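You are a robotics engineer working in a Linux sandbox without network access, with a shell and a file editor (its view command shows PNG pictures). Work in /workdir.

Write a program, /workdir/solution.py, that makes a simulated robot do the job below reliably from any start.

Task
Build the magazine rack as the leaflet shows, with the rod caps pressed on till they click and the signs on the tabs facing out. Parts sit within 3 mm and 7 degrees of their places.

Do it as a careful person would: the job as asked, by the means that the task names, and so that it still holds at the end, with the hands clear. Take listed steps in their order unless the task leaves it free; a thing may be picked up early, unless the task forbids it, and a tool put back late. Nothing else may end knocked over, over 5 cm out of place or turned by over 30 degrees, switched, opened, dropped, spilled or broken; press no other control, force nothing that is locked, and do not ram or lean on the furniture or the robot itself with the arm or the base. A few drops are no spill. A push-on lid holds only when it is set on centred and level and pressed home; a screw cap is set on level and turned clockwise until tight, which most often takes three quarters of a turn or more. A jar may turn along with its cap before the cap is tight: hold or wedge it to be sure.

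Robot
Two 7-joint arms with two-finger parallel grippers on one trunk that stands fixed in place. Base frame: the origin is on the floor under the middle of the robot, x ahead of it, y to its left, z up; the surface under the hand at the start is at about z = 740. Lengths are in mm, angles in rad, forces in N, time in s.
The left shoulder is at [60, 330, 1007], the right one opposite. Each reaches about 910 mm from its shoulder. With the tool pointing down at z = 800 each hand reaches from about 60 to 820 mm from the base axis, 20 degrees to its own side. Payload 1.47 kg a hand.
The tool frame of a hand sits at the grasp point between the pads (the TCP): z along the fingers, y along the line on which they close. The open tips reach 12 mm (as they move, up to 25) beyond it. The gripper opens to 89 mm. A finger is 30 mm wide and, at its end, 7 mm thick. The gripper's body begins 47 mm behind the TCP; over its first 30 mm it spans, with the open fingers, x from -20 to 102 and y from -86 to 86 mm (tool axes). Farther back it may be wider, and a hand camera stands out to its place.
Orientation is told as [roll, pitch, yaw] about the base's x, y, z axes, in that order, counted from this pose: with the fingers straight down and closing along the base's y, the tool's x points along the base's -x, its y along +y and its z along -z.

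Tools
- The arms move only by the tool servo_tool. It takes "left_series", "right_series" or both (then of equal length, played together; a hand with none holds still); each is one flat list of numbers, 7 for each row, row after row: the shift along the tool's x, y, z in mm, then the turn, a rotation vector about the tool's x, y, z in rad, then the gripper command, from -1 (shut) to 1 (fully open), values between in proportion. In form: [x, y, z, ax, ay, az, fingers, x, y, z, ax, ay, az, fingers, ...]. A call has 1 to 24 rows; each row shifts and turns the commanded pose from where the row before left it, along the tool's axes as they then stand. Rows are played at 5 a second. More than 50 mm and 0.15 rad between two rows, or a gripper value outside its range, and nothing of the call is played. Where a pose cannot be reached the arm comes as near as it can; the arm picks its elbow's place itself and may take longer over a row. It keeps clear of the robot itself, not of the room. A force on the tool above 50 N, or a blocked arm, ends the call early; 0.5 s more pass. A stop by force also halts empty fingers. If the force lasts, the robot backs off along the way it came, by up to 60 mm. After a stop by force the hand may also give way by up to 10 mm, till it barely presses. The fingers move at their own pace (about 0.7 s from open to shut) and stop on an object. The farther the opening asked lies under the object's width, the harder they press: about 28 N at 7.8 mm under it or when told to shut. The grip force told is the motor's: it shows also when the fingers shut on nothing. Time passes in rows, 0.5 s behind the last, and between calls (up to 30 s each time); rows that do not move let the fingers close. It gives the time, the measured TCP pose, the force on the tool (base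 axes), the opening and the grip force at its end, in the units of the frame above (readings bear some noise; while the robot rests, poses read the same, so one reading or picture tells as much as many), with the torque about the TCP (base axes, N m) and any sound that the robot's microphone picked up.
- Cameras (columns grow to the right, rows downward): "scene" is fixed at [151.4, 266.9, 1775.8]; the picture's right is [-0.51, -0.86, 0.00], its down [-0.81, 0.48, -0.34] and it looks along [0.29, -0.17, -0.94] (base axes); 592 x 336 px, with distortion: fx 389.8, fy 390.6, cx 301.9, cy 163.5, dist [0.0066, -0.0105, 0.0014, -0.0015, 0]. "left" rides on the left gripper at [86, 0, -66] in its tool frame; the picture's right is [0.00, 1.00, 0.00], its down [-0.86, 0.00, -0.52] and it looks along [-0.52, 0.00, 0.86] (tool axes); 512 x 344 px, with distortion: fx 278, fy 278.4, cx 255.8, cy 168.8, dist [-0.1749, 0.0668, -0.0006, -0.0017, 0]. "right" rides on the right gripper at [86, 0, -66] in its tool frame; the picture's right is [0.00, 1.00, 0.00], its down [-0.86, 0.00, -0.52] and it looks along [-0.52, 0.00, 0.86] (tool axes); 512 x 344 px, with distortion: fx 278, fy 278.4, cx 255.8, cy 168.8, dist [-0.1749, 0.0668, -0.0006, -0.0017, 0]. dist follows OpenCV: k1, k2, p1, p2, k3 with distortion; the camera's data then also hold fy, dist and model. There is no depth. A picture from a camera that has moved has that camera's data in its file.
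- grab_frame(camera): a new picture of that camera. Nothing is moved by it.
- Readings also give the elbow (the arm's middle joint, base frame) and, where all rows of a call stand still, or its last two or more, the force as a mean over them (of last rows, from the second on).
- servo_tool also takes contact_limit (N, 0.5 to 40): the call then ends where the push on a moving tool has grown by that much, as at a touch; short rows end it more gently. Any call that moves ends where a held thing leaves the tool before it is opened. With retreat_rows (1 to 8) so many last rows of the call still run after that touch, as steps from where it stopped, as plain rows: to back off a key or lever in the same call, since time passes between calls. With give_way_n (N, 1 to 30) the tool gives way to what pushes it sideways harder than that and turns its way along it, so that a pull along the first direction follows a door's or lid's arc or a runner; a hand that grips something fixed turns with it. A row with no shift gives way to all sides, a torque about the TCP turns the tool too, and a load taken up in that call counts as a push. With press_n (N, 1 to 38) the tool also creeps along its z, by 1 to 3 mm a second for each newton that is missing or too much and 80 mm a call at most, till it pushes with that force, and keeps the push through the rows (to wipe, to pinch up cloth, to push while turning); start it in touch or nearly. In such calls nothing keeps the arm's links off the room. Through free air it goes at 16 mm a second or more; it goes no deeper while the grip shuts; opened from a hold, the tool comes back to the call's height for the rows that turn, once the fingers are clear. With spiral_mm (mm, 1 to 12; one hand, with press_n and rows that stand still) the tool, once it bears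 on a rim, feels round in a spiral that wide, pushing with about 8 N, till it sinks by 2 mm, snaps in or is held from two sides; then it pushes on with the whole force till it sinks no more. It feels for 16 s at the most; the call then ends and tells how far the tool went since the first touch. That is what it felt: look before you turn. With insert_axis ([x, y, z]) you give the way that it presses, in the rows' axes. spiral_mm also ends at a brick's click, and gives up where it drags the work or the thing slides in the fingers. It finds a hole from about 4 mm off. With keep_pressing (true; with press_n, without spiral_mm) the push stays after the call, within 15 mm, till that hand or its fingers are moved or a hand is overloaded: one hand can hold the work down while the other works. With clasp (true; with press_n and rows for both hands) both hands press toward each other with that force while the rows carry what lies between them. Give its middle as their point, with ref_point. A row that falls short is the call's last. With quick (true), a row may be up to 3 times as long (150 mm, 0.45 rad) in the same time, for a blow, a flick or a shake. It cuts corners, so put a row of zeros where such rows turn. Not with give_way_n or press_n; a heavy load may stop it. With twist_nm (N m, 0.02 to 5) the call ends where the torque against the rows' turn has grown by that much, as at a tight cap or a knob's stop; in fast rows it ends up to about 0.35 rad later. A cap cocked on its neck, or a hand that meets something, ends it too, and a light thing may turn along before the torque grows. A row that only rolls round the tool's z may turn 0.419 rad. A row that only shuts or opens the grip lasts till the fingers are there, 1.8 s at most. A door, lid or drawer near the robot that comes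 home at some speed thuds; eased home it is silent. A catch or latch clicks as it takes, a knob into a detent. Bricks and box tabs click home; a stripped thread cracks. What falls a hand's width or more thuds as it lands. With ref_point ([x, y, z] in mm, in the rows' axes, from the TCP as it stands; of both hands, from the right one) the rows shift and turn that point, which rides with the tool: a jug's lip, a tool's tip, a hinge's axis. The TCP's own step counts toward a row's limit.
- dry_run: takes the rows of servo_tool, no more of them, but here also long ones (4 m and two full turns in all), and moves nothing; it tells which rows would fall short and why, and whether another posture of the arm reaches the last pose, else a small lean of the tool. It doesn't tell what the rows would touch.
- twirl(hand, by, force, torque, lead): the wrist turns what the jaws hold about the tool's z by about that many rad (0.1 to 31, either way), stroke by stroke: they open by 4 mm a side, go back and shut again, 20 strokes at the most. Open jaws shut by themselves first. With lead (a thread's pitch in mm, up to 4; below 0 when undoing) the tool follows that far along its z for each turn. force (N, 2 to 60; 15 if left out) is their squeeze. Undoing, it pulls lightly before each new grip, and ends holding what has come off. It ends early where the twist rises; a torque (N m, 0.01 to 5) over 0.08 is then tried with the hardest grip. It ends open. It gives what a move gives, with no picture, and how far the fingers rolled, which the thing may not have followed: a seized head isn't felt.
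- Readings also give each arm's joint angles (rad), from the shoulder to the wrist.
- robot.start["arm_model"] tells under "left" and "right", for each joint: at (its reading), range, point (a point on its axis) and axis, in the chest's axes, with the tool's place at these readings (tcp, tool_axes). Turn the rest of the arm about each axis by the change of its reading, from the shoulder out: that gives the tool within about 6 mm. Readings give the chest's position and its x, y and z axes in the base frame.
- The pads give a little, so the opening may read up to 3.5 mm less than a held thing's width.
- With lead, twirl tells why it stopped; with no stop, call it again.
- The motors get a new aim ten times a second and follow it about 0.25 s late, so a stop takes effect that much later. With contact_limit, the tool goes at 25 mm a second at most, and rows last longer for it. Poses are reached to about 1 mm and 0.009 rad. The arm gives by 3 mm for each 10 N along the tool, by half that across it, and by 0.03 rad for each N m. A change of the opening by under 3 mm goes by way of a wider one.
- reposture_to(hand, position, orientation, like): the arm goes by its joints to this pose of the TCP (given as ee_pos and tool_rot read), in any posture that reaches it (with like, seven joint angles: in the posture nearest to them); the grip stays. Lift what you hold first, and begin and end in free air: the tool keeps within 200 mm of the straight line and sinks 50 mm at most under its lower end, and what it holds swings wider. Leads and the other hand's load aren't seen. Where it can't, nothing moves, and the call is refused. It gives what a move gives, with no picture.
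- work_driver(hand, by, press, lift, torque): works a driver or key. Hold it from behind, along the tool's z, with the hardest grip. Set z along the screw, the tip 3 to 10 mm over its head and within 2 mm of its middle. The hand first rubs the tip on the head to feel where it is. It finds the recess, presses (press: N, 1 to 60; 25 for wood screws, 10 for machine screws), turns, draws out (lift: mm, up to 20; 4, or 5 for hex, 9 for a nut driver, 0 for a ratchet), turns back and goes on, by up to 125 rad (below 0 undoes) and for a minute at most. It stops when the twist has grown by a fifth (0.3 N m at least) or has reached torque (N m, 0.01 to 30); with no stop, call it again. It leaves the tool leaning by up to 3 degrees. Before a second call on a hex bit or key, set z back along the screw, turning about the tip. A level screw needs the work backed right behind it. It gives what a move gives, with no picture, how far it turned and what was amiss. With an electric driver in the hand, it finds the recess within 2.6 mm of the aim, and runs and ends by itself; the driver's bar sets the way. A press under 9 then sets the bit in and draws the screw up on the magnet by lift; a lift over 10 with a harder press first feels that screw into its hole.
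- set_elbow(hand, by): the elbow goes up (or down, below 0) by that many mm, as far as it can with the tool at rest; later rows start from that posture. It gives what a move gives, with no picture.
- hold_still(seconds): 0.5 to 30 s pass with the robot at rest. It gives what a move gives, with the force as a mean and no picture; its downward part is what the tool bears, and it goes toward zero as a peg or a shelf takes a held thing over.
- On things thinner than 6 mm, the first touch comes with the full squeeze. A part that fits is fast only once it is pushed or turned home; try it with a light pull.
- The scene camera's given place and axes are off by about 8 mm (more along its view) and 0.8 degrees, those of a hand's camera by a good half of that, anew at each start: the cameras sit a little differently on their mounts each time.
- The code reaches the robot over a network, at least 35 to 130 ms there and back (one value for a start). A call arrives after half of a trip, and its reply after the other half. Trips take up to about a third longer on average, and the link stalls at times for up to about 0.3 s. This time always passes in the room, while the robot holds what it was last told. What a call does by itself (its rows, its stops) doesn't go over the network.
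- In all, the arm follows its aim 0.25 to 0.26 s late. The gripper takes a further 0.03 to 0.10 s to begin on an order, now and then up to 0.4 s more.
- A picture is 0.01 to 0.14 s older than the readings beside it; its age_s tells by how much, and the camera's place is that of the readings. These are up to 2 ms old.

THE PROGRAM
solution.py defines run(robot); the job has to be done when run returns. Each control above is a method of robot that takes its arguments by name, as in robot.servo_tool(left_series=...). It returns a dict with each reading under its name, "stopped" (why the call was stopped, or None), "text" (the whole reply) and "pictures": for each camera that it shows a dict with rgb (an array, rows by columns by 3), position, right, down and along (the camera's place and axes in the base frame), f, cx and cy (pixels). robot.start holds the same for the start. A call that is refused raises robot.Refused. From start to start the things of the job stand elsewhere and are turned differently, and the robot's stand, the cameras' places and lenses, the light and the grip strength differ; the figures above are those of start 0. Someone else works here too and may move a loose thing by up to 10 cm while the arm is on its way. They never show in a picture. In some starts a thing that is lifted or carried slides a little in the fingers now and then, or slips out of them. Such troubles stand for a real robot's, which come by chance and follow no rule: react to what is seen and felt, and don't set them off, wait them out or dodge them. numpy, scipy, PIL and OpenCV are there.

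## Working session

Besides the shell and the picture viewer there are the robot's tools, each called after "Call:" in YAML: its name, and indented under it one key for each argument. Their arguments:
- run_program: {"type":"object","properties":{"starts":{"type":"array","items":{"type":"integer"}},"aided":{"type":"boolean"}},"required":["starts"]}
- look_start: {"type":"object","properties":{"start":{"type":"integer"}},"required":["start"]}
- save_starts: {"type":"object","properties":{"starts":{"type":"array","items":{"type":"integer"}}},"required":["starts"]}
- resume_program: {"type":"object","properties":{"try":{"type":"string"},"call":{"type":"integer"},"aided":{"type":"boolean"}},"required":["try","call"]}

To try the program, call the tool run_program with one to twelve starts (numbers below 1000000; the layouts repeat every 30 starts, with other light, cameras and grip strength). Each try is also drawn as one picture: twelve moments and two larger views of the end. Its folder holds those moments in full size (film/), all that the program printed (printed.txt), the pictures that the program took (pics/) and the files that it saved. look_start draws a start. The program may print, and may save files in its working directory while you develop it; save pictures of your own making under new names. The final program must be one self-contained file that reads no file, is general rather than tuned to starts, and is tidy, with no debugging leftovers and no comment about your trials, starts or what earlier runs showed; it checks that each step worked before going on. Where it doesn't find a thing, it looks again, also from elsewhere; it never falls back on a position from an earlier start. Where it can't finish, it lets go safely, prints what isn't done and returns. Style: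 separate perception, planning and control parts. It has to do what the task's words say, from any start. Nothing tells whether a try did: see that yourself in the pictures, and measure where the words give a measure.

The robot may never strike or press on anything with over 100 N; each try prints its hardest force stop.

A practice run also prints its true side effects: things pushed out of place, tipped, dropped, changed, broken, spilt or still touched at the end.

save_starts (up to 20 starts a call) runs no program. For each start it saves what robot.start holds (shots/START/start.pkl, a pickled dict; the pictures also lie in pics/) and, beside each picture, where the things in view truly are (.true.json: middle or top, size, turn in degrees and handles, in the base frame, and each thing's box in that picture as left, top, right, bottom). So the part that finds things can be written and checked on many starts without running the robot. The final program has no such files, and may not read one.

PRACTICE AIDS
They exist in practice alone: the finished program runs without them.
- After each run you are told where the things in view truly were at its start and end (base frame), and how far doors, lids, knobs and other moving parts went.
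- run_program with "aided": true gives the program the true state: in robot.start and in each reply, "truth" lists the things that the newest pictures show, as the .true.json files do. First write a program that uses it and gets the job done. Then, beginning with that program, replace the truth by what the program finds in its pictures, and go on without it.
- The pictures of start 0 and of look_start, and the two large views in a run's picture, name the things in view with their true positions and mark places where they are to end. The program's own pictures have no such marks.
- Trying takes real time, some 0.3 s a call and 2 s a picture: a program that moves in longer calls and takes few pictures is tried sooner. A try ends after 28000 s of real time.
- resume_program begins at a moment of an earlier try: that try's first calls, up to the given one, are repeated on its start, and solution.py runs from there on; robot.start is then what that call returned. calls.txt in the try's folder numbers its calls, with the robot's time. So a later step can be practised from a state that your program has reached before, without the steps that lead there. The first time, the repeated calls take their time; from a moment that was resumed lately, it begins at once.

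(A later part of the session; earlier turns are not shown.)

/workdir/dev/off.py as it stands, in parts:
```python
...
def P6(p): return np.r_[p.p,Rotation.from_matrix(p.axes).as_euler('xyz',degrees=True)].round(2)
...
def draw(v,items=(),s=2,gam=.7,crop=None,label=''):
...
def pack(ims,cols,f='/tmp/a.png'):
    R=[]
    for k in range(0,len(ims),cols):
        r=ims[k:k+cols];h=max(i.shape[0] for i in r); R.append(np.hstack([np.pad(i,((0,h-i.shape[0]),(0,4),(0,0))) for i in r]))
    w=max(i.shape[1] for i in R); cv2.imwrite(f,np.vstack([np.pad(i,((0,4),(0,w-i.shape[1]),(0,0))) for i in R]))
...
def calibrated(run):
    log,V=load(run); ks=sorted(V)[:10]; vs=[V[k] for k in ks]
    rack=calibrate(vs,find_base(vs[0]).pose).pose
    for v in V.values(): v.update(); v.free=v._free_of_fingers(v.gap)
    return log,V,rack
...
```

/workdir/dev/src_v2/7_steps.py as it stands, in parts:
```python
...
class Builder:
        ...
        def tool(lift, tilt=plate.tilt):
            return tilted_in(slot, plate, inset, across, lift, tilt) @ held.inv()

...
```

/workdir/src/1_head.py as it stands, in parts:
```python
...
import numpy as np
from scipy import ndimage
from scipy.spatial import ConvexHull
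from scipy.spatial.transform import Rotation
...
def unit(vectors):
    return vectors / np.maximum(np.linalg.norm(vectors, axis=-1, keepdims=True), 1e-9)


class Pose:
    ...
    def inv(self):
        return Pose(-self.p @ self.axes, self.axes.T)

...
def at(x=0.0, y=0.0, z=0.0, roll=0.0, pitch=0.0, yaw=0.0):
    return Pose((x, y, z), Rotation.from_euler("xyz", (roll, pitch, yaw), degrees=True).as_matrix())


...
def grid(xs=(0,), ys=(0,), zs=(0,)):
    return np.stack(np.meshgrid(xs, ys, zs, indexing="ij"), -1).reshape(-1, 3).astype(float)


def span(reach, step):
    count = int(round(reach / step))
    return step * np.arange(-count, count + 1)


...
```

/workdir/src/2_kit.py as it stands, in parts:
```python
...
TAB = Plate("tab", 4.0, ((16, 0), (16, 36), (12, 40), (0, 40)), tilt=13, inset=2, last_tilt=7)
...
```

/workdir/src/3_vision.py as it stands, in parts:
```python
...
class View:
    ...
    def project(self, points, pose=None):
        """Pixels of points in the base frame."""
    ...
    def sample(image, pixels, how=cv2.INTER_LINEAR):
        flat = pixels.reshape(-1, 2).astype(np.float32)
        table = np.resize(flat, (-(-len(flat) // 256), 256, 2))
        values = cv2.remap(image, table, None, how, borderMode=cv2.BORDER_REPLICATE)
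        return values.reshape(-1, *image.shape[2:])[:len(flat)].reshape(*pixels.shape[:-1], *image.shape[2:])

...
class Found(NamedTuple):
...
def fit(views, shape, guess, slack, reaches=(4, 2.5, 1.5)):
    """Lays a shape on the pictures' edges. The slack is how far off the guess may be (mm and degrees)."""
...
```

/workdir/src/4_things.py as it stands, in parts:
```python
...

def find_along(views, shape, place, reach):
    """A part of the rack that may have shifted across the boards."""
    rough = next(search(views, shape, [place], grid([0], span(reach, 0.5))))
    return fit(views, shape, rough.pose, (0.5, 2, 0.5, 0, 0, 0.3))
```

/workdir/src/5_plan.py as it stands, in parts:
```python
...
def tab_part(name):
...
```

View /workdir/runs/021_start1/film.png

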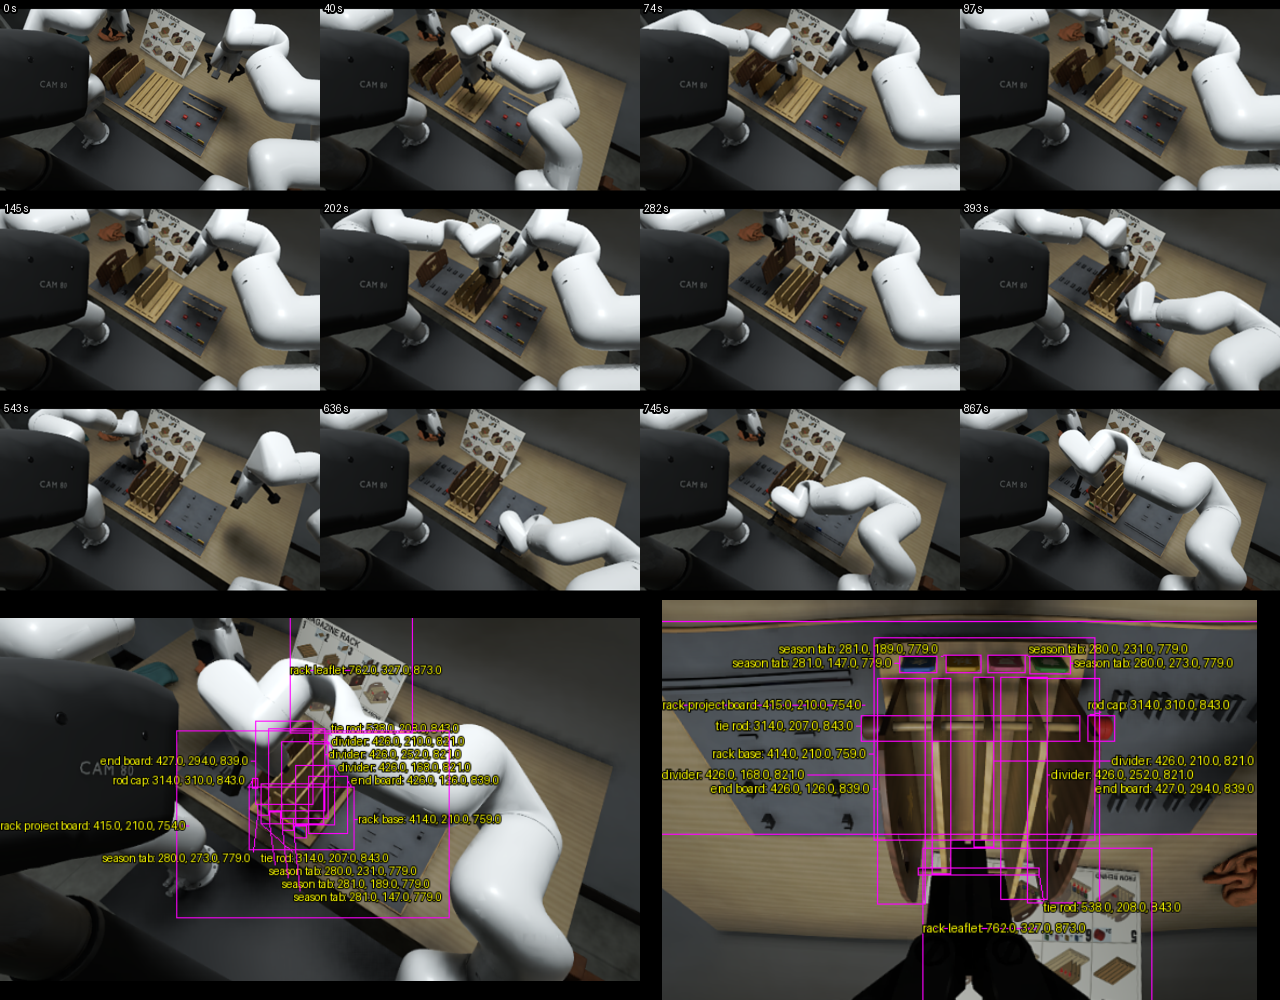

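```bash
cd /workdir && sed -n 96,108p runs/021_start20/trace.txt | cut -c1-330; echo ------; sed -n 384,394p runs/021_start10/trace.txt | cut -c1-330; echo -----; sed -n 346,400p runs/021_start4/trace.txt | cut -c1-260
```

```text
96 servo  t141.7 l n4 [524.8, 160.3, 889.8] [ -0.2   0.3 180. ] F[1.0, 0.8, -0.6] T[0.01, 0.0, -0.04] g9.8 e1286
97 servo  t142.9 l n2 [524.8, 160.3, 889.8] [ -0.2   0.3 180. ] F[0.8, 0.3, -0.3] T[-0.02, 0.03, -0.04] g22.1 e1286
98 servo  t144.3 l n4 [523.4, 160.2, 925.2] [ -0.2   0.3 180. ] F[0.4, 0.9, 0.7] T[-0.01, -0.03, 0.01] g22.1 e1292
99 servo  t145.1 r n1 [526.9, -28.7, 1125.3] [  0.3 -18.7  89.9] F[-0.8, 0.6, 0.6] T[0.02, 0.01, -0.01] g88.7 e1288
100 servo  t146.2 l n2 [523.7, 159.3, 973.6] [ -0.2   0.3 180. ] F[0.0, -0.1, -0.5] T[-0.02, -0.01, -0.02] g22.1 e1294
101 servo  t148.2 l n7 [504.7, 331.0, 1052.6] [  0.   21.1 179.8] F[-0.5, 0.1, -0.2] T[-0.05, -0.01, -0.03] g88.8 e1301
102 grab_ {'camera': 'left'}
103 servo  t149.9 l n5 [505.1, 420.9, 1052.2] [  0.   21.1 179.8] F[-0.2, -0.6, 0.1] T[0.0, 0.0, -0.01] g88.8 e1301
104 grab_ {'camera': 'left'}
105 servo  t151.7 l n5 [505.6, 508.6, 1052.9] [  0.   21.1 179.8] F[-0.4, 0.8, 0.1] T[0.02, 0.0, 0.01] g88.8 e1300
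106 grab_ {'camera': 'left'}
107 servo  t153.7 l n4 [541.1, 559.1, 1081.8] [  0.   21.  179.8] F[-0.2, -1.0, -0.4] T[0.0, 0.0, -0.03] g88.8 e1302
108 grab_ {'camera': 'left'}
------
384 grab_ {'camera': 'left'}
385 servo  t588.3 l n1 [397.7, -104.7, 830.6] [  0.  -12.6  -0.2] F[0.9, -0.9, 0.9] T[0.0, 0.02, 0.02] g47.8 e1264
386 servo  t589.1 l n1 [398.6, -103.7, 819.9] [  0.1 -12.6  -0.2] F[0.1, 0.5, 0.0] T[0.04, -0.03, 0.01] g47.8 e1259
387 servo {'contact_limit': 5} t591.3 l n8 [400.5, -103.4, 793.2] [  0.1 -12.6  -0.3] F[0.5, -0.2, 0.8] T[0.02, 0.01, 0.01] g47.8 e1250
388 servo  t592.5 l n2 [400.6, -103.4, 793.4] [  0.  -12.6  -0.3] F[0.0, -0.2, -0.4] T[-0.04, 0.05, 0.01] g32.0 e1250
389 servo  t593.7 l n3 [400.4, -103.9, 818.5] [  0.  -12.6  -0.2] F[0.3, 0.0, 0.3] T[-0.01, -0.02, -0.01] g32.0 e1256
390 servo  t596.1 l n20 [396.2, -54.0, 974.1] [ -0.1 -12.9  -0.1] F[1.2, 0.5, 1.5] T[-0.06, 0.15, -0.03] g0.1 e1300 heard: thud stopped in row 10 (left hand): the held thing left the tool; the commanded pose is now the measured one
391 servo  t597.6 l n2 [395.1, -56.1, 973.8] [ -0.1 -12.8  -0.4] F[0.5, -0.2, -0.3] T[0.0, -0.02, 0.0] g47.7 e1298
392 servo  t598.6 l n2 [395.1, -56.1, 973.7] [ -0.1 -12.8  -0.4] F[0.2, 0.1, 0.4] T[0.0, 0.02, 0.04] g47.7 e1298
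393 servo  t600.6 l n7 [379.9, -191.7, 941.4] [-0.1  7.   0. ] F[1.1, 0.0, 0.3] T[-0.02, 0.01, 0.01] g88.9 e1225
394 grab_ {'camera': 'left'}
-----
346 servo  t494.7 l n1 [348.6, -281.6, 818.9] [ -0.1 -12.7  -0.4] F[-0.7, -0.2, 0.5] T[-0.01, 0.05, -0.04] g47.6 e1173
347 servo {'contact_limit': 5} t496.8 l n8 [348.9, -279.3, 790.4] [  0.  -12.6  -0.4] F[0.1, 0.0, 0.7] T[0.0, 0.02, -0.01] g47.6 e1160
348 servo  t498.2 l n2 [349.0, -279.8, 791.7] [ -0.1 -12.7  -0.4] F[0.4, 0.1, 2.2] T[-0.08, -0.01, -0.01] g32.1 e1164
349 servo  t499.3 l n3 [348.5, -279.3, 816.7] [  0.  -12.6  -0.4] F[-0.1, -0.1, 0.6] T[0.01, -0.01, 0.0] g32.1 e1174
350 servo  t504.7 l n24 [322.3, 75.5, 826.0] [  0.2 -13.    0. ] F[-0.3, 0.3, 0.3] T[0.0, 0.01, -0.02] g32.1 e1304
351 servo  t505.4 l n1 [322.5, 75.1, 826.4] [  0.2 -13.    0. ] F[1.1, 0.8, -0.2] T[0.01, -0.02, 0.01] g32.1 e1304
352 grab_ {'camera': 'left'}
353 servo  t506.5 l n2 [321.2, 66.5, 825.9] [ 13.3 -13.1  -3.4] F[1.0, -0.6, -0.6] T[-0.01, -0.01, 0.0] g32.1 e1302
354 servo  t507.3 l n1 [321.8, 65.4, 821.9] [ 13.2 -13.1  -3.4] F[-0.5, -0.3, -0.2] T[-0.01, 0.03, -0.01] g32.1 e1300
355 servo  t508.0 l n1 [322.9, 65.9, 817.3] [ 12.7 -13.3  -3.8] F[0.3, 0.2, 0.3] T[0.03, -0.01, 0.02] g32.1 e1302
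356 servo {'contact_limit': 3} t510.1 l n10 [322.8, 67.1, 814.0] [ 12.8 -13.2  -3.8] F[0.1, -0.8, 0.4] T[0.0, 0.0, 0.02] g32.1 e1302 stopped in row 8 (left hand): the force on the tool changed by as much as was asked; the commanded pose now lies on the row's l
357 servo  t510.9 l n1 [324.0, 66.7, 817.3] [ 13.3 -13.   -3.3] F[0.7, 0.3, 0.9] T[0.02, 0.0, -0.05] g32.1 e1302
358 servo {'contact_limit': 3} t512.7 l n11 [322.7, 65.9, 814.0] [ 13.3 -13.1  -3.4] F[0.2, -0.6, 0.2] T[-0.01, 0.0, -0.02] g32.1 e1301 stopped in row 6 (left hand): the force on the tool changed by as much as was asked; the commanded pose now lies on the row'
359 servo  t513.4 l n1 [323.3, 66.6, 816.7] [ 12.8 -12.8  -3.7] F[0.2, 0.2, 0.1] T[0.0, 0.02, 0.01] g32.1 e1299
360 servo {'contact_limit': 3} t515.5 l n10 [323.8, 65.4, 813.9] [ 12.8 -12.9  -3.7] F[0.5, 0.4, 0.8] T[0.0, -0.01, 0.01] g32.1 e1302 stopped in row 8 (left hand): the force on the tool changed by as much as was asked; the commanded pose now lies on the row's 
361 servo  t516.3 l n1 [323.7, 65.5, 817.0] [ 12.8 -12.9  -3.7] F[-0.3, -0.1, 0.4] T[0.01, 0.01, 0.01] g32.1 e1299
362 servo {'contact_limit': 3} t519.3 l n10 [324.8, 66.3, 809.7] [ 12.9 -12.8  -3.3] F[-0.6, -0.6, -0.3] T[0.01, 0.02, 0.02] g32.1 e1298 stopped in row 10 (left hand): the force on the tool changed by as much as was asked; the commanded pose now lies on the ro
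363 servo  t521.5 l n8 [324.4, 73.3, 830.3] [ -0.3 -13.5  -0.3] F[-0.2, -0.7, 0.7] T[0.0, 0.01, 0.01] g32.1 e1304
364 grab_ {'camera': 'left'}
365 servo  t522.8 l n3 [331.9, 67.4, 821.6] [13.7 -6.5 -1.3] F[-0.8, -0.7, -0.4] T[0.01, 0.05, 0.01] g32.1 e1300
366 servo  t523.5 l n1 [332.5, 67.9, 817.2] [13.7 -6.5 -1.2] F[-0.6, -0.3, -0.7] T[0.0, 0.01, 0.0] g32.1 e1298
367 servo  t524.3 l n1 [332.4, 67.7, 814.4] [13.6 -6.6 -1.2] F[-0.1, -0.4, 2.5] T[0.02, 0.04, 0.0] g32.1 e1296
368 servo {'contact_limit': 3} t525.6 l n11 [332.2, 67.4, 814.5] [13.6 -6.7 -1.1] F[-0.5, -0.4, 1.3] T[0.04, 0.02, -0.01] g32.1 e1296 stopped in row 4 (left hand): the force on the tool changed by as much as was asked; the commanded pose now lies on the row's 
369 servo  t527.8 l n8 [332.3, 74.0, 828.0] [ 0.6 -6.8  0.4] F[-0.4, -0.4, 0.6] T[-0.01, -0.01, 0.01] g32.1 e1305
370 grab_ {'camera': 'left'}
371 servo  t528.9 l n2 [329.5, 66.6, 823.5] [12.9 -9.  -2.1] F[-0.1, 0.2, -0.8] T[0.0, 0.02, -0.02] g32.1 e1302
372 servo  t529.7 l n1 [329.5, 66.2, 819.2] [12.9 -9.  -2.1] F[0.1, -0.1, -0.7] T[0.02, -0.02, -0.02] g32.1 e1300
373 servo  t530.4 l n1 [328.8, 66.4, 815.0] [13.1 -8.5 -2.4] F[0.2, 0.2, -0.2] T[-0.04, 0.0, 0.0] g32.1 e1299
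374 servo {'contact_limit': 3} t531.5 l n10 [328.7, 66.3, 814.4] [13.1 -8.5 -2.5] F[0.1, 0.8, -0.1] T[-0.02, 0.02, 0.0] g32.1 e1300 stopped in row 3 (left hand): the force on the tool changed by as much as was asked; the commanded pose now lies on the row's li
375 servo  t533.7 l n8 [329.1, 73.8, 834.0] [ 0.  -9.1 -0.4] F[0.3, 0.5, -0.2] T[-0.01, -0.01, 0.0] g32.1 e1303
376 grab_ {'camera': 'left'}
377 servo  t534.8 l n2 [335.3, 68.2, 817.7] [12.7 -3.6 -1.4] F[-5.3, 1.4, 2.2] T[-0.03, -0.25, -0.03] g32.1 e1296
378 servo  t535.5 l n1 [335.5, 67.0, 814.9] [12.6 -3.8 -1.4] F[-8.5, -0.2, 5.7] T[-0.06, -0.46, -0.09] g32.1 e1296
379 servo  t536.3 l n1 [335.4, 66.6, 814.5] [12.6 -3.9 -1.3] F[-9.6, 1.7, 12.0] T[-0.06, -0.43, -0.1] g32.1 e1296
380 servo {'contact_limit': 3} t537.6 l n13 [335.3, 66.5, 814.7] [12.7 -3.9 -1.3] F[-0.8, 0.9, 1.7] T[0.01, 0.02, 0.01] g32.1 e1296 stopped in row 4 (left hand): the force on the tool changed by as much as was asked; the commanded pose now lies on the row's li
381 servo  t539.7 l n8 [335.9, 73.5, 830.5] [-0.6 -3.6 -0.2] F[-3.4, -0.7, -1.3] T[-0.01, 0.08, 0.03] g32.1 e1302
382 grab_ {'camera': 'left'}
383 servo  t540.8 l n2 [335.5, 68.0, 819.8] [12.6 -4.5 -1.2] F[-4.5, -0.1, 2.4] T[0.08, 0.05, 0.15] g32.1 e1299
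384 servo  t541.6 l n1 [335.5, 67.6, 814.8] [13.1 -4.1 -1.3] F[-4.1, 0.3, 2.2] T[0.03, 0.07, 0.08] g32.1 e1298
385 servo  t542.3 l n1 [335.7, 67.3, 814.5] [13.2 -4.1 -1.2] F[-8.8, 3.1, 11.7] T[0.1, 0.1, 0.19] g32.1 e1298
386 servo {'contact_limit': 3} t543.6 l n13 [335.8, 67.4, 814.8] [13.1 -4.  -1.1] F[-4.1, 0.1, 2.3] T[0.01, 0.0, 0.08] g32.1 e1298 stopped in row 2 (left hand): the force on the tool changed by as much as was asked; the commanded pose now lies on the row's lin
387 servo {'contact_limit': 8} t545.1 l n5 [336.6, 67.9, 833.8] [13.  -3.9 -1.6] F[-3.2, -0.2, -0.8] T[0.03, 0.11, -0.02] g32.1 e1300
388 servo  t545.9 l n1 [336.6, 67.9, 833.7] [13.1 -3.9 -1.6] F[-1.8, 0.2, -0.9] T[-0.02, 0.13, 0.01] g32.1 e1300
389 servo  t549.8 l n17 [361.3, -280.0, 833.0] [-0.3 -4.  -0.6] F[-0.6, -0.2, 0.9] T[-0.01, 0.0, -0.01] g32.1 e1161
390 servo  t550.7 l n1 [361.3, -280.1, 818.6] [-0.2 -4.  -0.6] F[-0.5, 0.2, 0.4] T[-0.04, -0.01, -0.01] g32.1 e1154
391 servo {'contact_limit': 5} t554.1 l n19 [361.4, -280.7, 800.6] [-0.2 -4.  -0.6] F[0.0, 0.3, 1.3] T[0.02, -0.02, 0.01] g32.1 e1147 stopped in row 14 (left hand): the force on the tool changed by as much as was asked; the commanded pose now lies on the row's
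392 servo  t555.0 l n1 [360.9, -278.7, 820.2] [-0.3 -4.  -0.6] F[0.9, -0.2, -0.4] T[0.02, -0.03, -0.02] g32.1 e1157
393 servo {'contact_limit': 5} t558.0 l n19 [361.4, -278.4, 800.4] [-0.3 -4.  -0.6] F[0.1, 0.1, 0.5] T[-0.02, -0.02, 0.01] g32.1 e1151 stopped in row 12 (left hand): the force on the tool changed by as much as was asked; the commanded pose now lies on the row'
394 servo  t558.9 l n1 [360.2, -282.5, 820.0] [-0.3 -4.  -0.6] F[0.2, -0.2, 0.0] T[-0.02, 0.0, -0.02] g32.1 e1155
395 servo {'contact_limit': 5} t561.9 l n19 [361.4, -282.4, 800.5] [-0.3 -4.  -0.6] F[-0.3, -0.4, 0.5] T[0.0, -0.03, 0.0] g32.1 e1146 stopped in row 12 (left hand): the force on the tool changed by as much as was asked; the commanded pose now lies on the row's
396 servo  t563.5 l n4 [361.4, -282.5, 800.5] [-0.3 -4.  -0.6] F[0.2, 1.4, 0.1] T[-0.02, -0.04, 0.01] g36.0 e1146
397 servo  t564.6 l n2 [361.4, -282.4, 800.4] [-0.3 -4.  -0.6] F[0.0, 0.5, 0.0] T[-0.01, -0.02, -0.02] g48.0 e1146
398 servo  t565.9 l n4 [362.4, -281.9, 835.7] [-0.3 -4.  -0.6] F[0.0, 1.6, 0.2] T[0.04, -0.01, 0.02] g48.0 e1161
399 servo  t567.7 l n6 [361.5, -281.7, 1015.6] [-0.2 -4.  -0.6] F[0.2, -0.4, -0.4] T[0.01, 0.02, 0.01] g48.0 e1126 left hand out of reach, approached as far as the arm can: row 6 (row 6: the arm is stretched; short by 24.0 mm and 0.0 rad)
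400 servo  t569.2 r n1 [448.6, -600.0, 1078.1] [ 0.1  0.  89.9] F[0.4, 0.2, 0.7] T[0.02, 0.05, 0.01] g88.7 e1302
```

```bash
cd /workdir && cat dev/off.py; ls runs/021_start20 runs/021_start20/film; grep -l "left the" runs/*/trace.txt | while read f; do grep -H "held thing left" $f | cut -c1-360; done
```

```text
# offline helpers
import glob,pickle,sys,time,os
exec(''.join(open(f).read() for f in sorted(glob.glob('/workdir/src/[1-9]*.py'))))
np.set_printoptions(precision=2,suppress=True,linewidth=200)
def P6(p): return np.r_[p.p,Rotation.from_matrix(p.axes).as_euler('xyz',degrees=True)].round(2)
def oldview(f,cam,h):
    p=pickle.load(open(f,'rb'));r=p['read']
    return View(p,cam,at(*r[h+'_ee_pos'],*np.degrees(r[h+'_tool_rot']))@FINGERS_DOWN,r[h+'_finger_gap'])
def draw(v,items=(),s=2,gam=.7,crop=None,label=''):
    im=(255*(np.clip(v.rgb,0,255)/255)**gam).astype(np.uint8)[...,::-1].copy(); im[v.free==0,0]=90
    im=cv2.resize(im,None,fx=s,fy=s,interpolation=cv2.INTER_CUBIC);allp=[]
    for k,(sh,po) in enumerate(items):
        px=v.project(sh.placed(po,v).points);allp.append(px)
        for u in ((px+.5)*s-.5): cv2.circle(im,(int(u[0]*16),int(u[1]*16)),12,[(0,255,0),(255,255,0),(255,0,255)][k%3],-1,cv2.LINE_AA,4)
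    if crop and allp:
        a=np.concatenate(allp);lo=np.maximum(a.min(0)-crop,0)*s;hi=(a.max(0)+crop)*s; im=im[int(lo[1]):int(hi[1]),int(lo[0]):int(hi[0])].copy()
    if im.size==0: im=np.zeros((20,20,3),np.uint8)
    cv2.putText(im,str(label),(2,12),0,.45,(0,255,255))
    return im
def pack(ims,cols,f='/tmp/a.png'):
    R=[]
    for k in range(0,len(ims),cols):
        r=ims[k:k+cols];h=max(i.shape[0] for i in r); R.append(np.hstack([np.pad(i,((0,h-i.shape[0]),(0,4),(0,0))) for i in r]))
    w=max(i.shape[1] for i in R); cv2.imwrite(f,np.vstack([np.pad(i,((0,4),(0,w-i.shape[1]),(0,0))) for i in R]))
def load(run):
    """views by call number"""
    log=pickle.load(open(f'/workdir/runs/{run}/log.pk','rb')); cams={'left':Camera(),'right':Camera()}; rd={}; V={}
    for i,(n,k,r) in enumerate(log):
        if isinstance(r,str): continue
        rd.update(r)
        if n=='grab_frame' and k['camera']!='scene':
            h=k['camera']; V[i]=View(r['pictures'][h],cams[h],at(*rd[h+'_ee_pos'],*np.degrees(rd[h+'_tool_rot']))@FINGERS_DOWN,rd[h+'_finger_gap']); V[i].side=h; V[i].gap=rd[h+'_finger_gap']
    for v in V.values(): v.update()
    return log,V
def note(*a): print(*a)

def calibrated(run):
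    log,V=load(run); ks=sorted(V)[:10]; vs=[V[k] for k in ks]
    rack=calibrate(vs,find_base(vs[0]).pose).pose
    for v in V.values(): v.update(); v.free=v._free_of_fingers(v.gap)
    return log,V,rack
ALLB={**{k:DIVIDER for k in (-1,0,1)},**{k:END_BOARD for k in (-2,2)}}
def full_shape(tabs=()): return base_shape([box_round(p,board_slot(i)) for i,p in ALLB.items()]+[box_round(TAB,tab_slot(i)) for i in tabs])
runs/021_start20:
calls.txt
film
film.png
log.pk
notes.txt
pics
printed.txt
solution.py
trace.txt

runs/021_start20/film:
00_0s.png
01_12s.png
02_32s.png
03_43s.png
04_55s.png
05_66s.png
06_84s.png
07_95s.png
08_107s.png
09_121s.png
10_143s.png
11_159s.png
runs/014_start3/trace.txt:270 servo  t397.6 l n2 [439.1, -154.5, 798.4] [  0.6  -8.1 -91.5] F[-0.6, -0.1, 3.0] T[0.06, 0.07, 0.02] g28.8 e1212 stopped in row 2 (left hand): the held thing left the tool; the commanded pose is now the measured one
runs/018_start20/trace.txt:468 servo  t720.6 r n19 [376.4, 139.1, 971.7] [  0.2 -13.    0.5] F[-1.3, 1.2, -0.6] T[-0.05, -0.2, -0.01] g0.0 e1277 heard: thud stopped in row 12 (right hand): the held thing left the tool; the commanded pose is now the measured one
runs/019_start4/trace.txt:90 servo  t130.7 r n1 [476.1, -178.8, 1124.2] [  0.1 -18.6  89.8] F[0.3, -0.1, -0.6] T[-0.02, 0.03, 0.01] g88.6 e1304 stopped in row 1 (left hand): the held thing left the tool; the commanded pose is now the measured one
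runs/020_start20/trace.txt:90 servo  t139.1 l n10 [515.8, 312.1, 1054.0] [  0.5   0.1 179.5] F[1.2, -3.6, -0.2] T[0.26, 0.04, -0.02] g0.0 e1303 stopped in row 7 (left hand): the held thing left the tool; the commanded pose is now the measured one
runs/021_start10/trace.txt:390 servo  t596.1 l n20 [396.2, -54.0, 974.1] [ -0.1 -12.9  -0.1] F[1.2, 0.5, 1.5] T[-0.06, 0.15, -0.03] g0.1 e1300 heard: thud stopped in row 10 (left hand): the held thing left the tool; the commanded pose is now the measured one
runs/021_start20/trace.txt:40 servo  t62.4 l n14 [511.5, 419.6, 1038.5] [   0.     0.7 -179.9] F[-0.3, -1.0, 0.5] T[0.04, -0.06, 0.01] g0.2 e1306 stopped in row 7 (left hand): the held thing left the tool; the commanded pose is now the measured one
```

```bash
cd /workdir && cat > /tmp/t1.py <<'E'
exec(open('dev/off.py').read())
log,V,rack=calibrated('021_start4')
part=tab_part('green')
v0=V[352]
held0=part.grasp.inv()
ims=[]
for k in (352,364,370,376,382):
    v=V[k]
    g=v.tool@held0@at(0.3,0,-0.7)
    f=fit([v],part.carried,g,part.play,reaches=(6,4,2.5,1.5))
    print(k,P6(g.inv()@f.pose),f.quality)
    im=draw(v,[(part.carried,f.pose)],s=3,crop=22,label=k,gam=.55); ims.append(im)
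pack(ims,3)
E
python3 /tmp/t1.py
```

```text
352 [-0.03 -0.68 -0.19  0.47 -0.33  0.49] 1.0
364 [ -0.51   5.33   5.74 -12.31   0.29  -0.18] 0.8529411764705882
370 [-0.01 -0.42  0.14 -0.32 -0.3   0.58] 0.8604651162790697
376 [ 0.03 -0.57 -0.12  0.14 -0.42  0.62] 0.9534883720930233
382 [-0.16 -0.9  -0.49  1.02 -0.12  0.47] 0.9302325581395349
```

View /tmp/a.png

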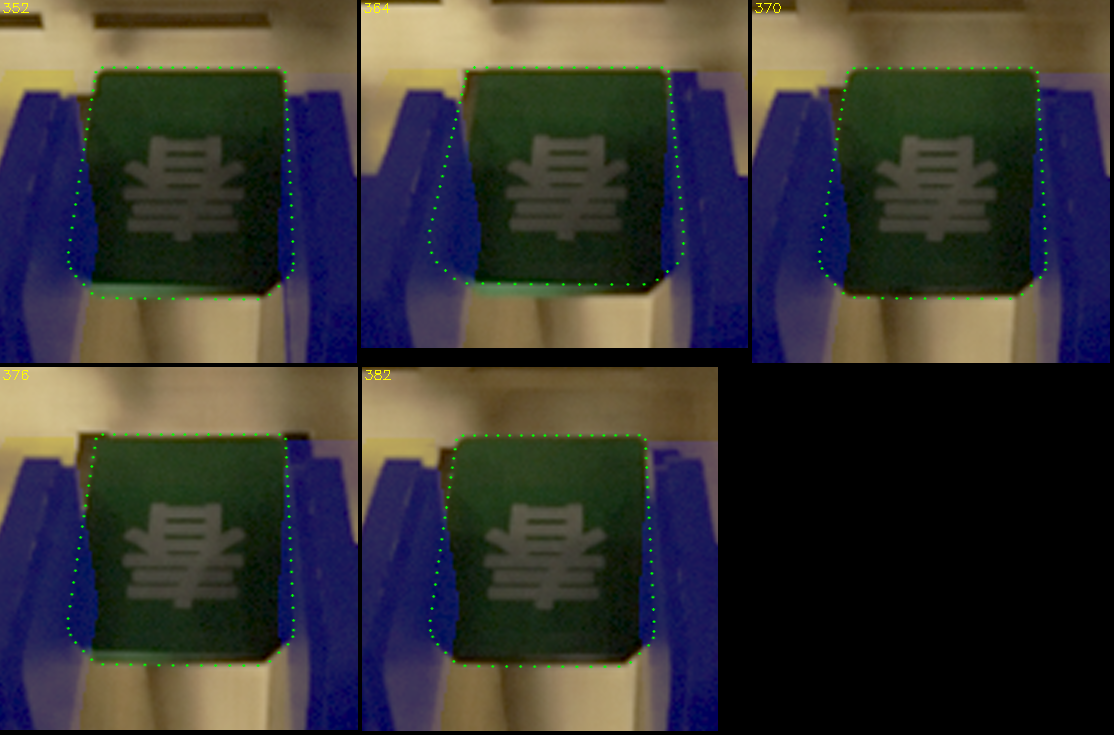

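```bash
cd /workdir && for r in 020_start10 021_start1 021_start10 020_start1; do echo "## $r"; awk '/===== green tab/{f=1} f' runs/$r/notes.txt | grep -v -e carried -e cand | cut -c1-120; done
```

```text
## 020_start10
[505] ===== green tab
[513] close green tab [-110.71 -291.61  -19.65   -0.25    0.     89.79] 0.65
[517] grip 0 32.2 [-0.24  1.66 -0.06  0.19  0.25  0.05]
[521] held [ 0.24 -0.67 -0.38  0.11 -0.3   0.23] 0.98
[521] base [ 0.53 -0.27  0.11] 0.86
[525] peck 0.0 False [-13.93  -0.95  -3.79] [-1.2, 0.3, 0.1]
[526] wall True -0.0 [-0.8, 1.4, 1.0]
[528] level [ 1.07 -0.71 -4.13  0.27 -6.95 -0.16] [-0.6, -1.4, -0.5] [-0.05, -0.01, 0.0]
[531] tab (array([ 0.15,  0.11,  0.39, -0.24, -1.34, -0.36]), np.float64(0.3))
[533] pressed True [0.87 0.1  0.2 ] [-0.5, -0.6, 0.3]
[534] ===== pink tab
[539] close pink tab [-111.11 -164.89  -19.82   -0.22   -0.     89.69] 0.98
[543] grip 0 32.0 [ 0.96  1.03  0.23  0.    0.22 -0.04]
[546] held [-0.05 -1.43 -0.59 -5.69 -0.14 -0.2 ] 0.88
[546] base [-0.26  0.31  0.09] 0.89
[550] peck 0.0 True [-12.58   0.79  -0.96] [0.1, 0.5, 1.2]
[552] peck -0.1 True [-12.99   0.85  -0.7 ] [-1.0, 0.3, 0.3]
[554] peck -0.3 False [-11.94  -0.51  -3.5 ] [0.1, -0.3, 0.2]
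[555] wall False -2.0 [0.8, 0.9, -0.5]
[557] level [ 0.93 -0.71 -3.79 -0.21 -6.82 -0.39] [-0.6, -1.1, -0.5] [-0.08, 0.04, -0.02]
[560] tab (array([ 1.19,  0.25, -1.13,  1.69, -2.11, -0.1 ]), np.float64(0.37))
[562] pressed True [1.46 1.82 0.21] [0.3, 0.4, -0.3]
[563] ===== yellow tab
[568] close yellow tab [-112.44 -354.17  -19.89   -0.38    0.     90.32] 0.98
[572] grip 0 31.8 [-1.54  0.94 -0.85  0.07  0.09 -0.24]
[575] held [-0.4   1.66  2.33 -4.05 -0.47 -0.41] 0.82
[575] base [-0.02 -0.28 -0.06] 0.75
[579] peck 0.0 True [-13.55   0.28   2.11] [0.4, 0.6, 0.2]
[581] held [ 0.53 -1.83 -2.1   3.35  0.1  -0.44] 0.88
[581] base [-0.19 -0.02 -0.02] 0.77
[585] peck 0.0 True [-13.2   -0.69   0.11] [-1.2, 0.5, 0.2]
[587] peck 0.1 False [-12.69  -0.43  -4.8 ] [-0.8, 0.2, -0.2]
[588] wall True -0.3 [0.7, 1.4, 0.3]
[590] level [ 0.99 -1.11 -5.67  0.2  -7.22 -0.19] [-0.7, -0.5, 0.2] [-0.01, 0.01, 0.0]
[593] tab (array([ 0.15,  0.15,  1.52, -3.47, -1.45, -0.29]), np.float64(0.28))
[595] pressed True [0.44 0.33 0.22] [-0.3, -0.3, -0.9]
[596] ===== blue tab
[603] close blue tab [-110.84 -228.38  -19.65   -0.08   -0.     90.02] 0.22
[609] close blue tab [-110.68 -227.79  -19.65   -0.17    0.     90.41] 0.17
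[615] close blue tab [-110.1  -227.38  -19.69   -0.15    0.     91.03] 0.17
[621] close blue tab [-110.35 -227.83  -19.68   -0.14    0.     91.6 ] 0.2
[622] Stopped at: blue tab, since the blue tab could not be taken.
## 021_start1
[402] ===== green tab
[409] close green tab [-109.28 -291.03  -20.43   -0.03   -0.     89.51] 0.59
[413] grip 0 32.0 [-1.6   0.44  1.84  0.06 -0.04  0.33]
[417] held [ 0.08 -0.42  0.06  0.6  -0.2   0.77] 0.98
[417] base [-0.12  0.17  0.1 ] 0.8
[421] peck 0.0 True [-13.08   0.23  -0.56] [0.5, 0.6, -0.2]
[423] peck -0.4 False [-12.68  -0.91  -4.2 ] [-0.3, -0.5, 0.3]
[424] wall False -2.0 [0.0, 2.0, -0.7]
[426] level [-0.26 -0.36 -4.79  0.15 -6.95  0.07] [1.1, 1.9, -1.0] [0.06, -0.04, -0.02]
[430] pressed 0 True [0.13 0.88 0.26] [-0.1, 0.1, 0.7]
[431] ===== pink tab
[436] close pink tab [-110.13 -165.02  -20.42    0.53   -0.01   91.24] 0.93
[440] grip 0 32.1 [ 0.51 -1.54 -1.38 -0.28 -0.27  0.05]
[443] held [-0.09  0.07  1.57 -2.35  0.14 -0.81] 0.93
[443] base [-0.15 -0.46 -0.04] 0.82
[447] peck 0.0 True [-12.53  -0.73   0.6 ] [-0.6, -0.7, 0.0]
[449] peck 0.0 True [-12.44   0.19  -0.57] [-0.3, -0.2, 1.2]
[451] peck -0.3 True [-12.59  -0.11  -0.58] [0.2, 0.5, 0.2]
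[453] peck -0.7 False [-12.09  -1.38  -3.47] [-0.3, 1.0, 0.5]
[454] wall False -2.0 [3.3, 0.4, 0.4]
[456] level [-0.05 -1.23 -4.47  0.04 -6.88 -0.11] [0.0, 0.8, 1.2] [0.03, -0.01, 0.03]
[460] pressed 1 True [2.96 1.82 0.75] [0.5, 1.1, 0.3]
[463] pressed 0 True [2.24 0.62 0.77] [0.0, 0.0, 0.3]
[464] ===== yellow tab
[469] close yellow tab [-109.09 -354.14  -20.52    0.13    0.     89.22] 0.96
[473] grip 0 32.2 [-1.1   0.21  0.02  0.16 -0.03  0.27]
[476] held [ 0.23 -0.42  0.67 -0.86  0.07  0.18] 0.88
[476] base [ 0.33 -0.63 -0.16] 0.77
[480] peck 0.0 True [-12.72   1.21  -0.47] [0.3, -0.1, 1.5]
[482] peck -0.2 True [-12.98  -0.22  -0.22] [-0.8, 0.1, 1.8]
[484] peck -0.1 False [-13.33  -0.71  -4.  ] [2.2, -0.2, 0.2]
[485] wall True -0.24 [0.9, 0.5, 0.7]
[487] level [ 0.89 -0.54 -5.29 -0.15 -7.    0.02] [2.1, -1.7, 0.4] [-0.01, -0.08, -0.03]
[491] pressed 2 True [-1.09  0.44  0.24] [-0.6, 0.2, 0.2]
[494] pressed 1 True [ 0.57 -0.16  0.45] [0.2, -0.2, -0.2]
[495] ===== blue tab
[500] close blue tab [-108.85 -227.57  -20.57   -0.14    0.     89.87] 0.93
[504] grip 0 32.1 [ 0.38 -1.8   0.8   0.02  0.12 -0.31]
[507] held [ 0.36 -0.68  0.54  0.53 -0.09  0.61] 0.82
[507] base [ 0.17  0.73 -0.08] 0.77
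[511] peck 0.0 True [-13.29  -0.48  -0.49] [0.5, -0.4, 0.3]
[513] peck 0.3 True [-11.93  -0.22  -0.58] [-0.1, -1.0, 1.5]
[515] peck 0.6 True [-13.23   0.19  -0.49] [0.2, -0.7, 0.0]
[517] peck 1.0 True [-12.82   0.89  -0.67] [0.3, 0.3, 0.8]
[519] peck -1.4 True [-11.82   0.29  -0.37] [0.5, 0.0, 0.8]
[521] peck -1.5 True [-12.11  -0.31  -0.57] [-1.0, -0.8, 1.6]
[523] peck -1.7 True [-12.7   -2.46  -0.71] [-0.2, -0.8, 0.2]
[525] peck 1.8 True [-12.06   1.49  -0.71] [0.3, 0.4, 0.4]
[527] held [-0.23 -0.19 -0.05  0.05 -0.03  0.08] 0.73
[527] base [-0.05 -0.25  0.11] 0.71
[531] peck 0.0 True [-13.07   0.16  -0.66] [-0.5, -0.5, 0.4]
[533] peck -0.4 True [-13.48   0.03  -0.72] [0.9, 0.0, 0.6]
[535] peck -0.8 True [-13.67  -1.33  -0.63] [0.8, 0.5, 0.9]
[537] peck 1.0 True [-11.47   0.78  -0.41] [-0.5, -0.5, 0.1]
[539] peck -0.6 True [-12.44  -1.69  -0.82] [-1.1, 0.1, 0.0]
[541] peck -0.5 True [-12.25  -0.19  -0.62] [0.3, 0.3, 0.5]
[543] peck 1.6 True [-12.67   1.96  -0.73] [0.3, 0.3, 0.3]
[545] peck -0.6 False [-12.65  -0.54  -5.41] [0.2, 0.2, 0.2]
[546] wall True -0.73 [1.3, 2.0, 0.7]
[548] level [ 0.   -0.48 -4.71 -0.14 -6.93  0.26] [2.4, 1.3, 0.7] [0.04, -0.08, 0.02]
[552] pressed 3 True [-1.09  0.71 -0.07] [0.2, 0.0, 1.0]
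[555] pressed 2 True [-0.82  0.92  0.14] [0.1, 0.1, 0.7]
## 021_start10
[349] ===== green tab
[357] close green tab [-109.87 -290.66  -20.48    0.03    0.     89.68] 0.96
[361] grip 0 32.0 [-0.4  -1.79  2.22 -0.05 -0.07 -0.27]
[365] held [ 0.33  0.52 -1.79  0.07  0.26  0.13] 0.98
[365] base [0.16 0.41 0.11] 0.82
[369] peck 0.0 True [-12.97   0.93  -0.44] [-0.3, -0.6, 0.0]
[371] peck -0.3 False [-12.69  -0.63  -3.34] [-0.1, -0.6, -0.1]
[372] wall True 0.06 [-0.2, 0.2, -0.4]
[374] level [ 0.65 -0.39 -4.58  0.02 -7.1  -0.04] [2.4, 1.8, -0.2] [0.06, -0.1, -0.07]
[378] pressed 0 True [ 0.27  0.05 -0.67] [0.3, 0.8, 1.0]
[379] ===== pink tab
[384] close pink tab [-110.61 -164.88  -20.28    0.36    0.     89.52] 1.0
[388] grip 0 32.0 [-2.18  1.24 -1.32  0.02  0.05  0.07]
[392] Looking again, since the pink tab has left the fingers
[398] close pink tab [-110.68 -162.99  -20.1     0.36   -0.     90.55] 0.17
[406] close pink tab [-111.02 -162.95  -20.11    0.37   -0.     90.59] 0.2
[414] close pink tab [-110.93 -163.14  -20.11    0.37   -0.     90.02] 0.22
[422] close pink tab [-111.32 -163.12  -20.09    0.35   -0.     90.23] 0.17
[423] Stopped at: pink tab, since the pink tab could not be taken.
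## 020_start1
```

```bash
cd /workdir && cat > /tmp/t1.py <<'E'
exec(open('dev/off.py').read())
log,V,rack=calibrated('021_start20')
print(sorted(V))
ims=[draw(V[k],s=1.3,label=k,gam=.6) for k in (46,48,104,110)]
log,V,rack=calibrated('021_start10')
ims+=[draw(V[k],s=1.3,label=k,gam=.6) for k in (396,398)]
pack(ims,2)
E
python3 /tmp/t1.py
```

```text
[6, 8, 10, 12, 14, 16, 19, 21, 23, 25, 28, 30, 32, 34, 45, 47, 49, 51, 59, 78, 86, 102, 104, 106, 108, 110, 112]Traceback (most recent call last):
  File "/tmp/t1.py", line 4, in <module>
    ims=[draw(V[k],s=1.3,label=k,gam=.6) for k in (46,48,104,110)]
              ~^^^
KeyError: 46
```

```bash
cd /workdir && sed -i 's/(46,48,104,110)/(47,51,104,110)/' /tmp/t1.py && python3 /tmp/t1.py
```

```text
[6, 8, 10, 12, 14, 16, 19, 21, 23, 25, 28, 30, 32, 34, 45, 47, 49, 51, 59, 78, 86, 102, 104, 106, 108, 110, 112]
```

View /tmp/a.png

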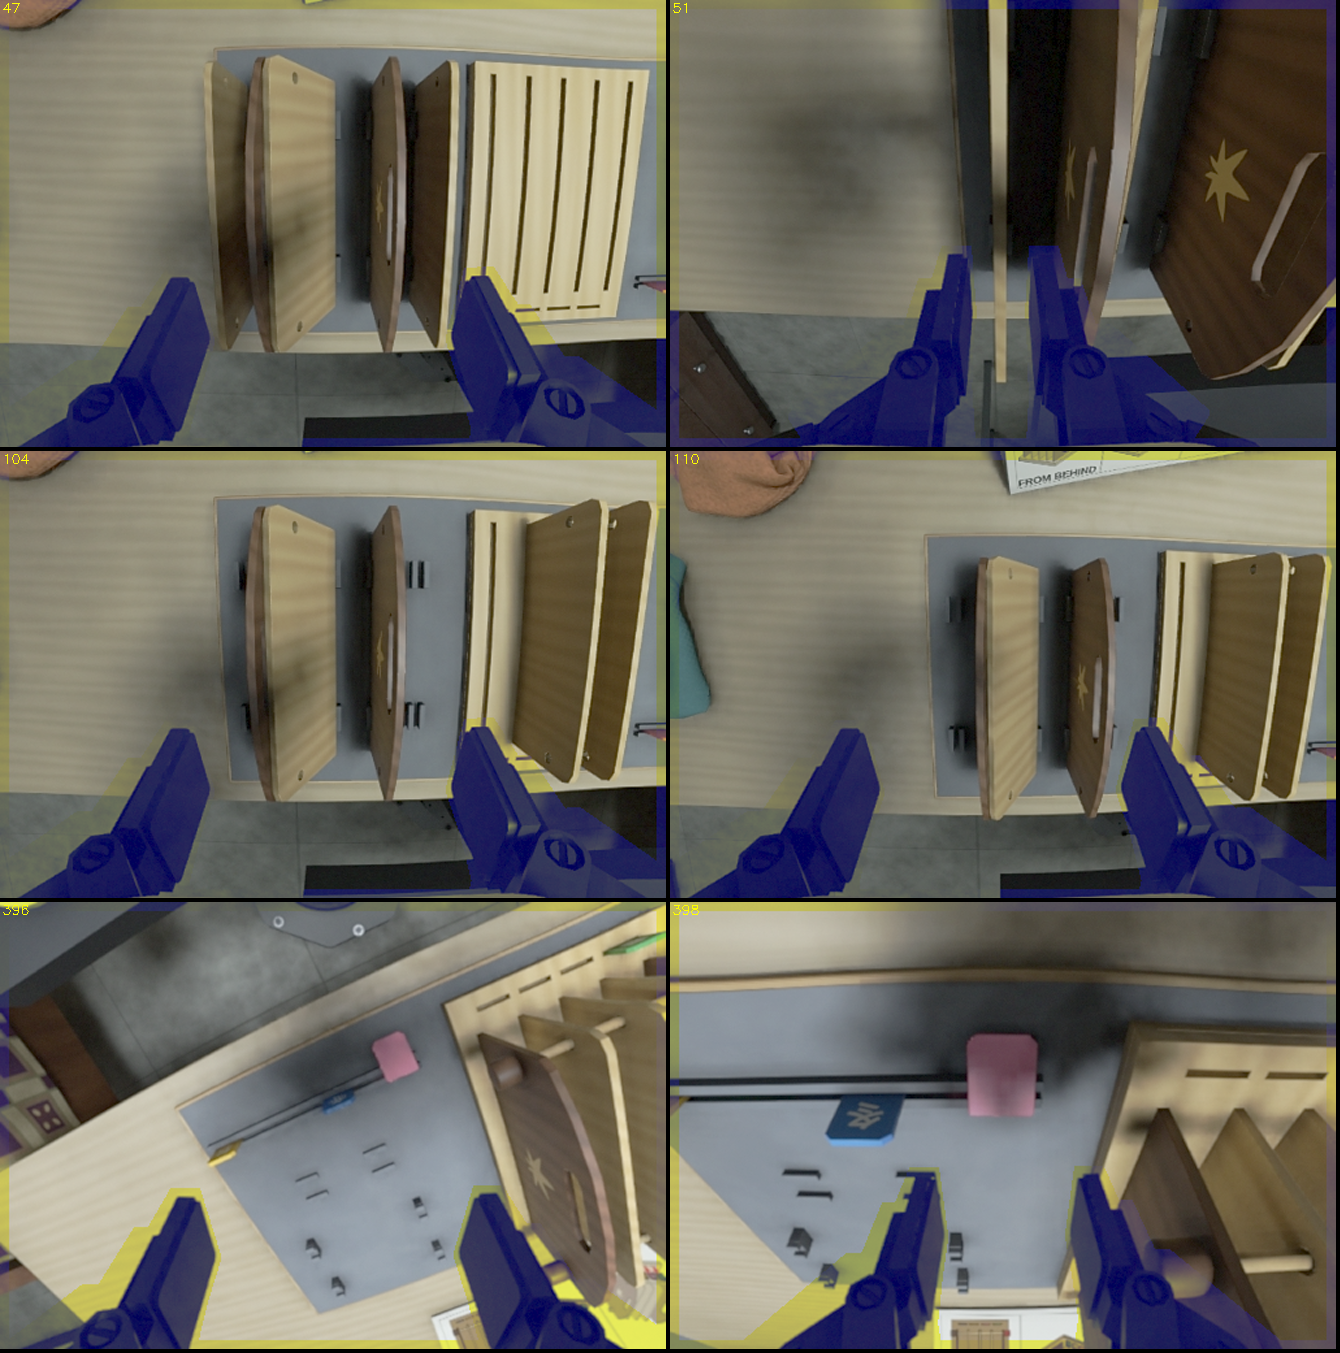

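```bash
cd /workdir && cp -r src dev/src_v3 && python3 - <<'E'
import re
p='src/4_things.py'; s=open(p).read()
s=s.replace('''def find_along(views''','''def sign_pattern(view, poses):
    """The sign on a tab's face for each of its poses, freed of the picture's brightness and contrast."""
    xs, zs = span(10.5, 0.7), 22 + span(11.2, 0.7)
    face = grid(xs, [TAB.thickness / 2], zs)
    pixels = view.project(np.array([pose @ face for pose in poses]))
    pattern = np.log(view.sample(view.rgb, pixels) + 10).reshape(len(poses), len(xs), len(zs), 3)
    pattern = ndimage.gaussian_filter(pattern, (0, 0.7, 0.7, 0)) - ndimage.gaussian_filter(pattern, (0, 4, 4, 0))
    return unit(pattern.reshape(len(poses), -1))


def follow_sign(view, sign, guess):
    """A tab between the fingers, by its sign as it looked when the tab was taken."""
    def moved(y, z, roll):
        return guess @ at(y=y, z=z + 22, roll=roll) @ at(z=-22)

    trials = grid(span(4, 1), np.arange(-14, 4), span(12, 4))
    rough = trials[np.argmax(sign_pattern(view, [moved(*trial) for trial in trials]) @ sign)]
    best = optimize.least_squares(lambda trial: np.r_[sign_pattern(view, [moved(*(trial - 100))])[0] - sign],
                                  rough + 100, diff_step=2e-3).x - 100
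    return Found(moved(*best), sign_pattern(view, [moved(*best)])[0] @ sign)


def find_along(views''')
open(p,'w').write(s)
p='src/1_head.py'; s=open(p).read()
s=s.replace("from scipy import ndimage\n","from scipy import ndimage, optimize\n")
open(p,'w').write(s)
E
cat > /tmp/t1.py <<'E'
exec(open('dev/off.py').read())
for run,name,ks in (('021_start4','green',(352,364,370,376,382)),('021_start1','blue',(507,527)),('020_start10','yellow',(575,581))):
    log,V,rack=calibrated(run)
    part=tab_part(name)
    held0=part.grasp.inv()
    sign=sign_pattern(V[ks[0]],[V[ks[0]].tool@held0])[0]
    for k in ks:
        v=V[k]
        for off in (at(),at(y=1.3,z=5.4,roll=3)):
            g=v.tool@held0
            t=time.time();f=follow_sign(v,sign,g@off)
            print(k,P6(g.inv()@f.pose),round(f.quality,3),round(time.time()-t,2))
E
python3 /tmp/t1.py
```

```text
352 [ 0.  0.  0. -0.  0.  0.] 1.0 0.36
352 [ 0.    0.05  0.06 -0.07  0.    0.  ] 1.0 0.34
364 [-0.    0.09  0.09 -0.14 -0.   -0.  ] 0.984 0.28
364 [ 0.    0.31  0.37 -0.59  0.   -0.  ] 0.984 0.29
370 [ 0.    0.14 -0.01  0.2  -0.   -0.  ] 0.978 0.31
370 [ 0.    0.46  0.36 -0.33  0.   -0.  ] 0.977 0.29
376 [ 0.    0.15 -0.04  0.25  0.    0.  ] 0.974 0.29
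376 [ 0.    0.48  0.38 -0.43  0.    0.  ] 0.973 0.34
382 [-0.    0.38  0.02  0.44  0.   -0.  ] 0.971 0.28
382 [-0.    1.88  1.53 -1.26  0.   -0.  ] 0.96 0.28
507 [ 0.  0.  0.  0.  0. -0.] 1.0 0.3
507 [ 0.    0.29  0.29 -0.37  0.   -0.  ] 1.0 0.35
527 [0.   0.23 0.09 0.25 0.   0.  ] 0.937 0.31
527 [ 0.    0.33  0.44 -0.71  0.    0.  ] 0.936 0.3
575 [ 0.  0.  0. -0.  0.  0.] 1.0 0.28
575 [ 0.    0.01  0.01 -0.01  0.    0.  ] 1.0 0.4
581 [ 0.    0.38  0.18  0.17  0.   -0.  ] 0.986 0.27
581 [-0.    1.33  1.1  -1.04  0.   -0.  ] 0.985 0.29
```

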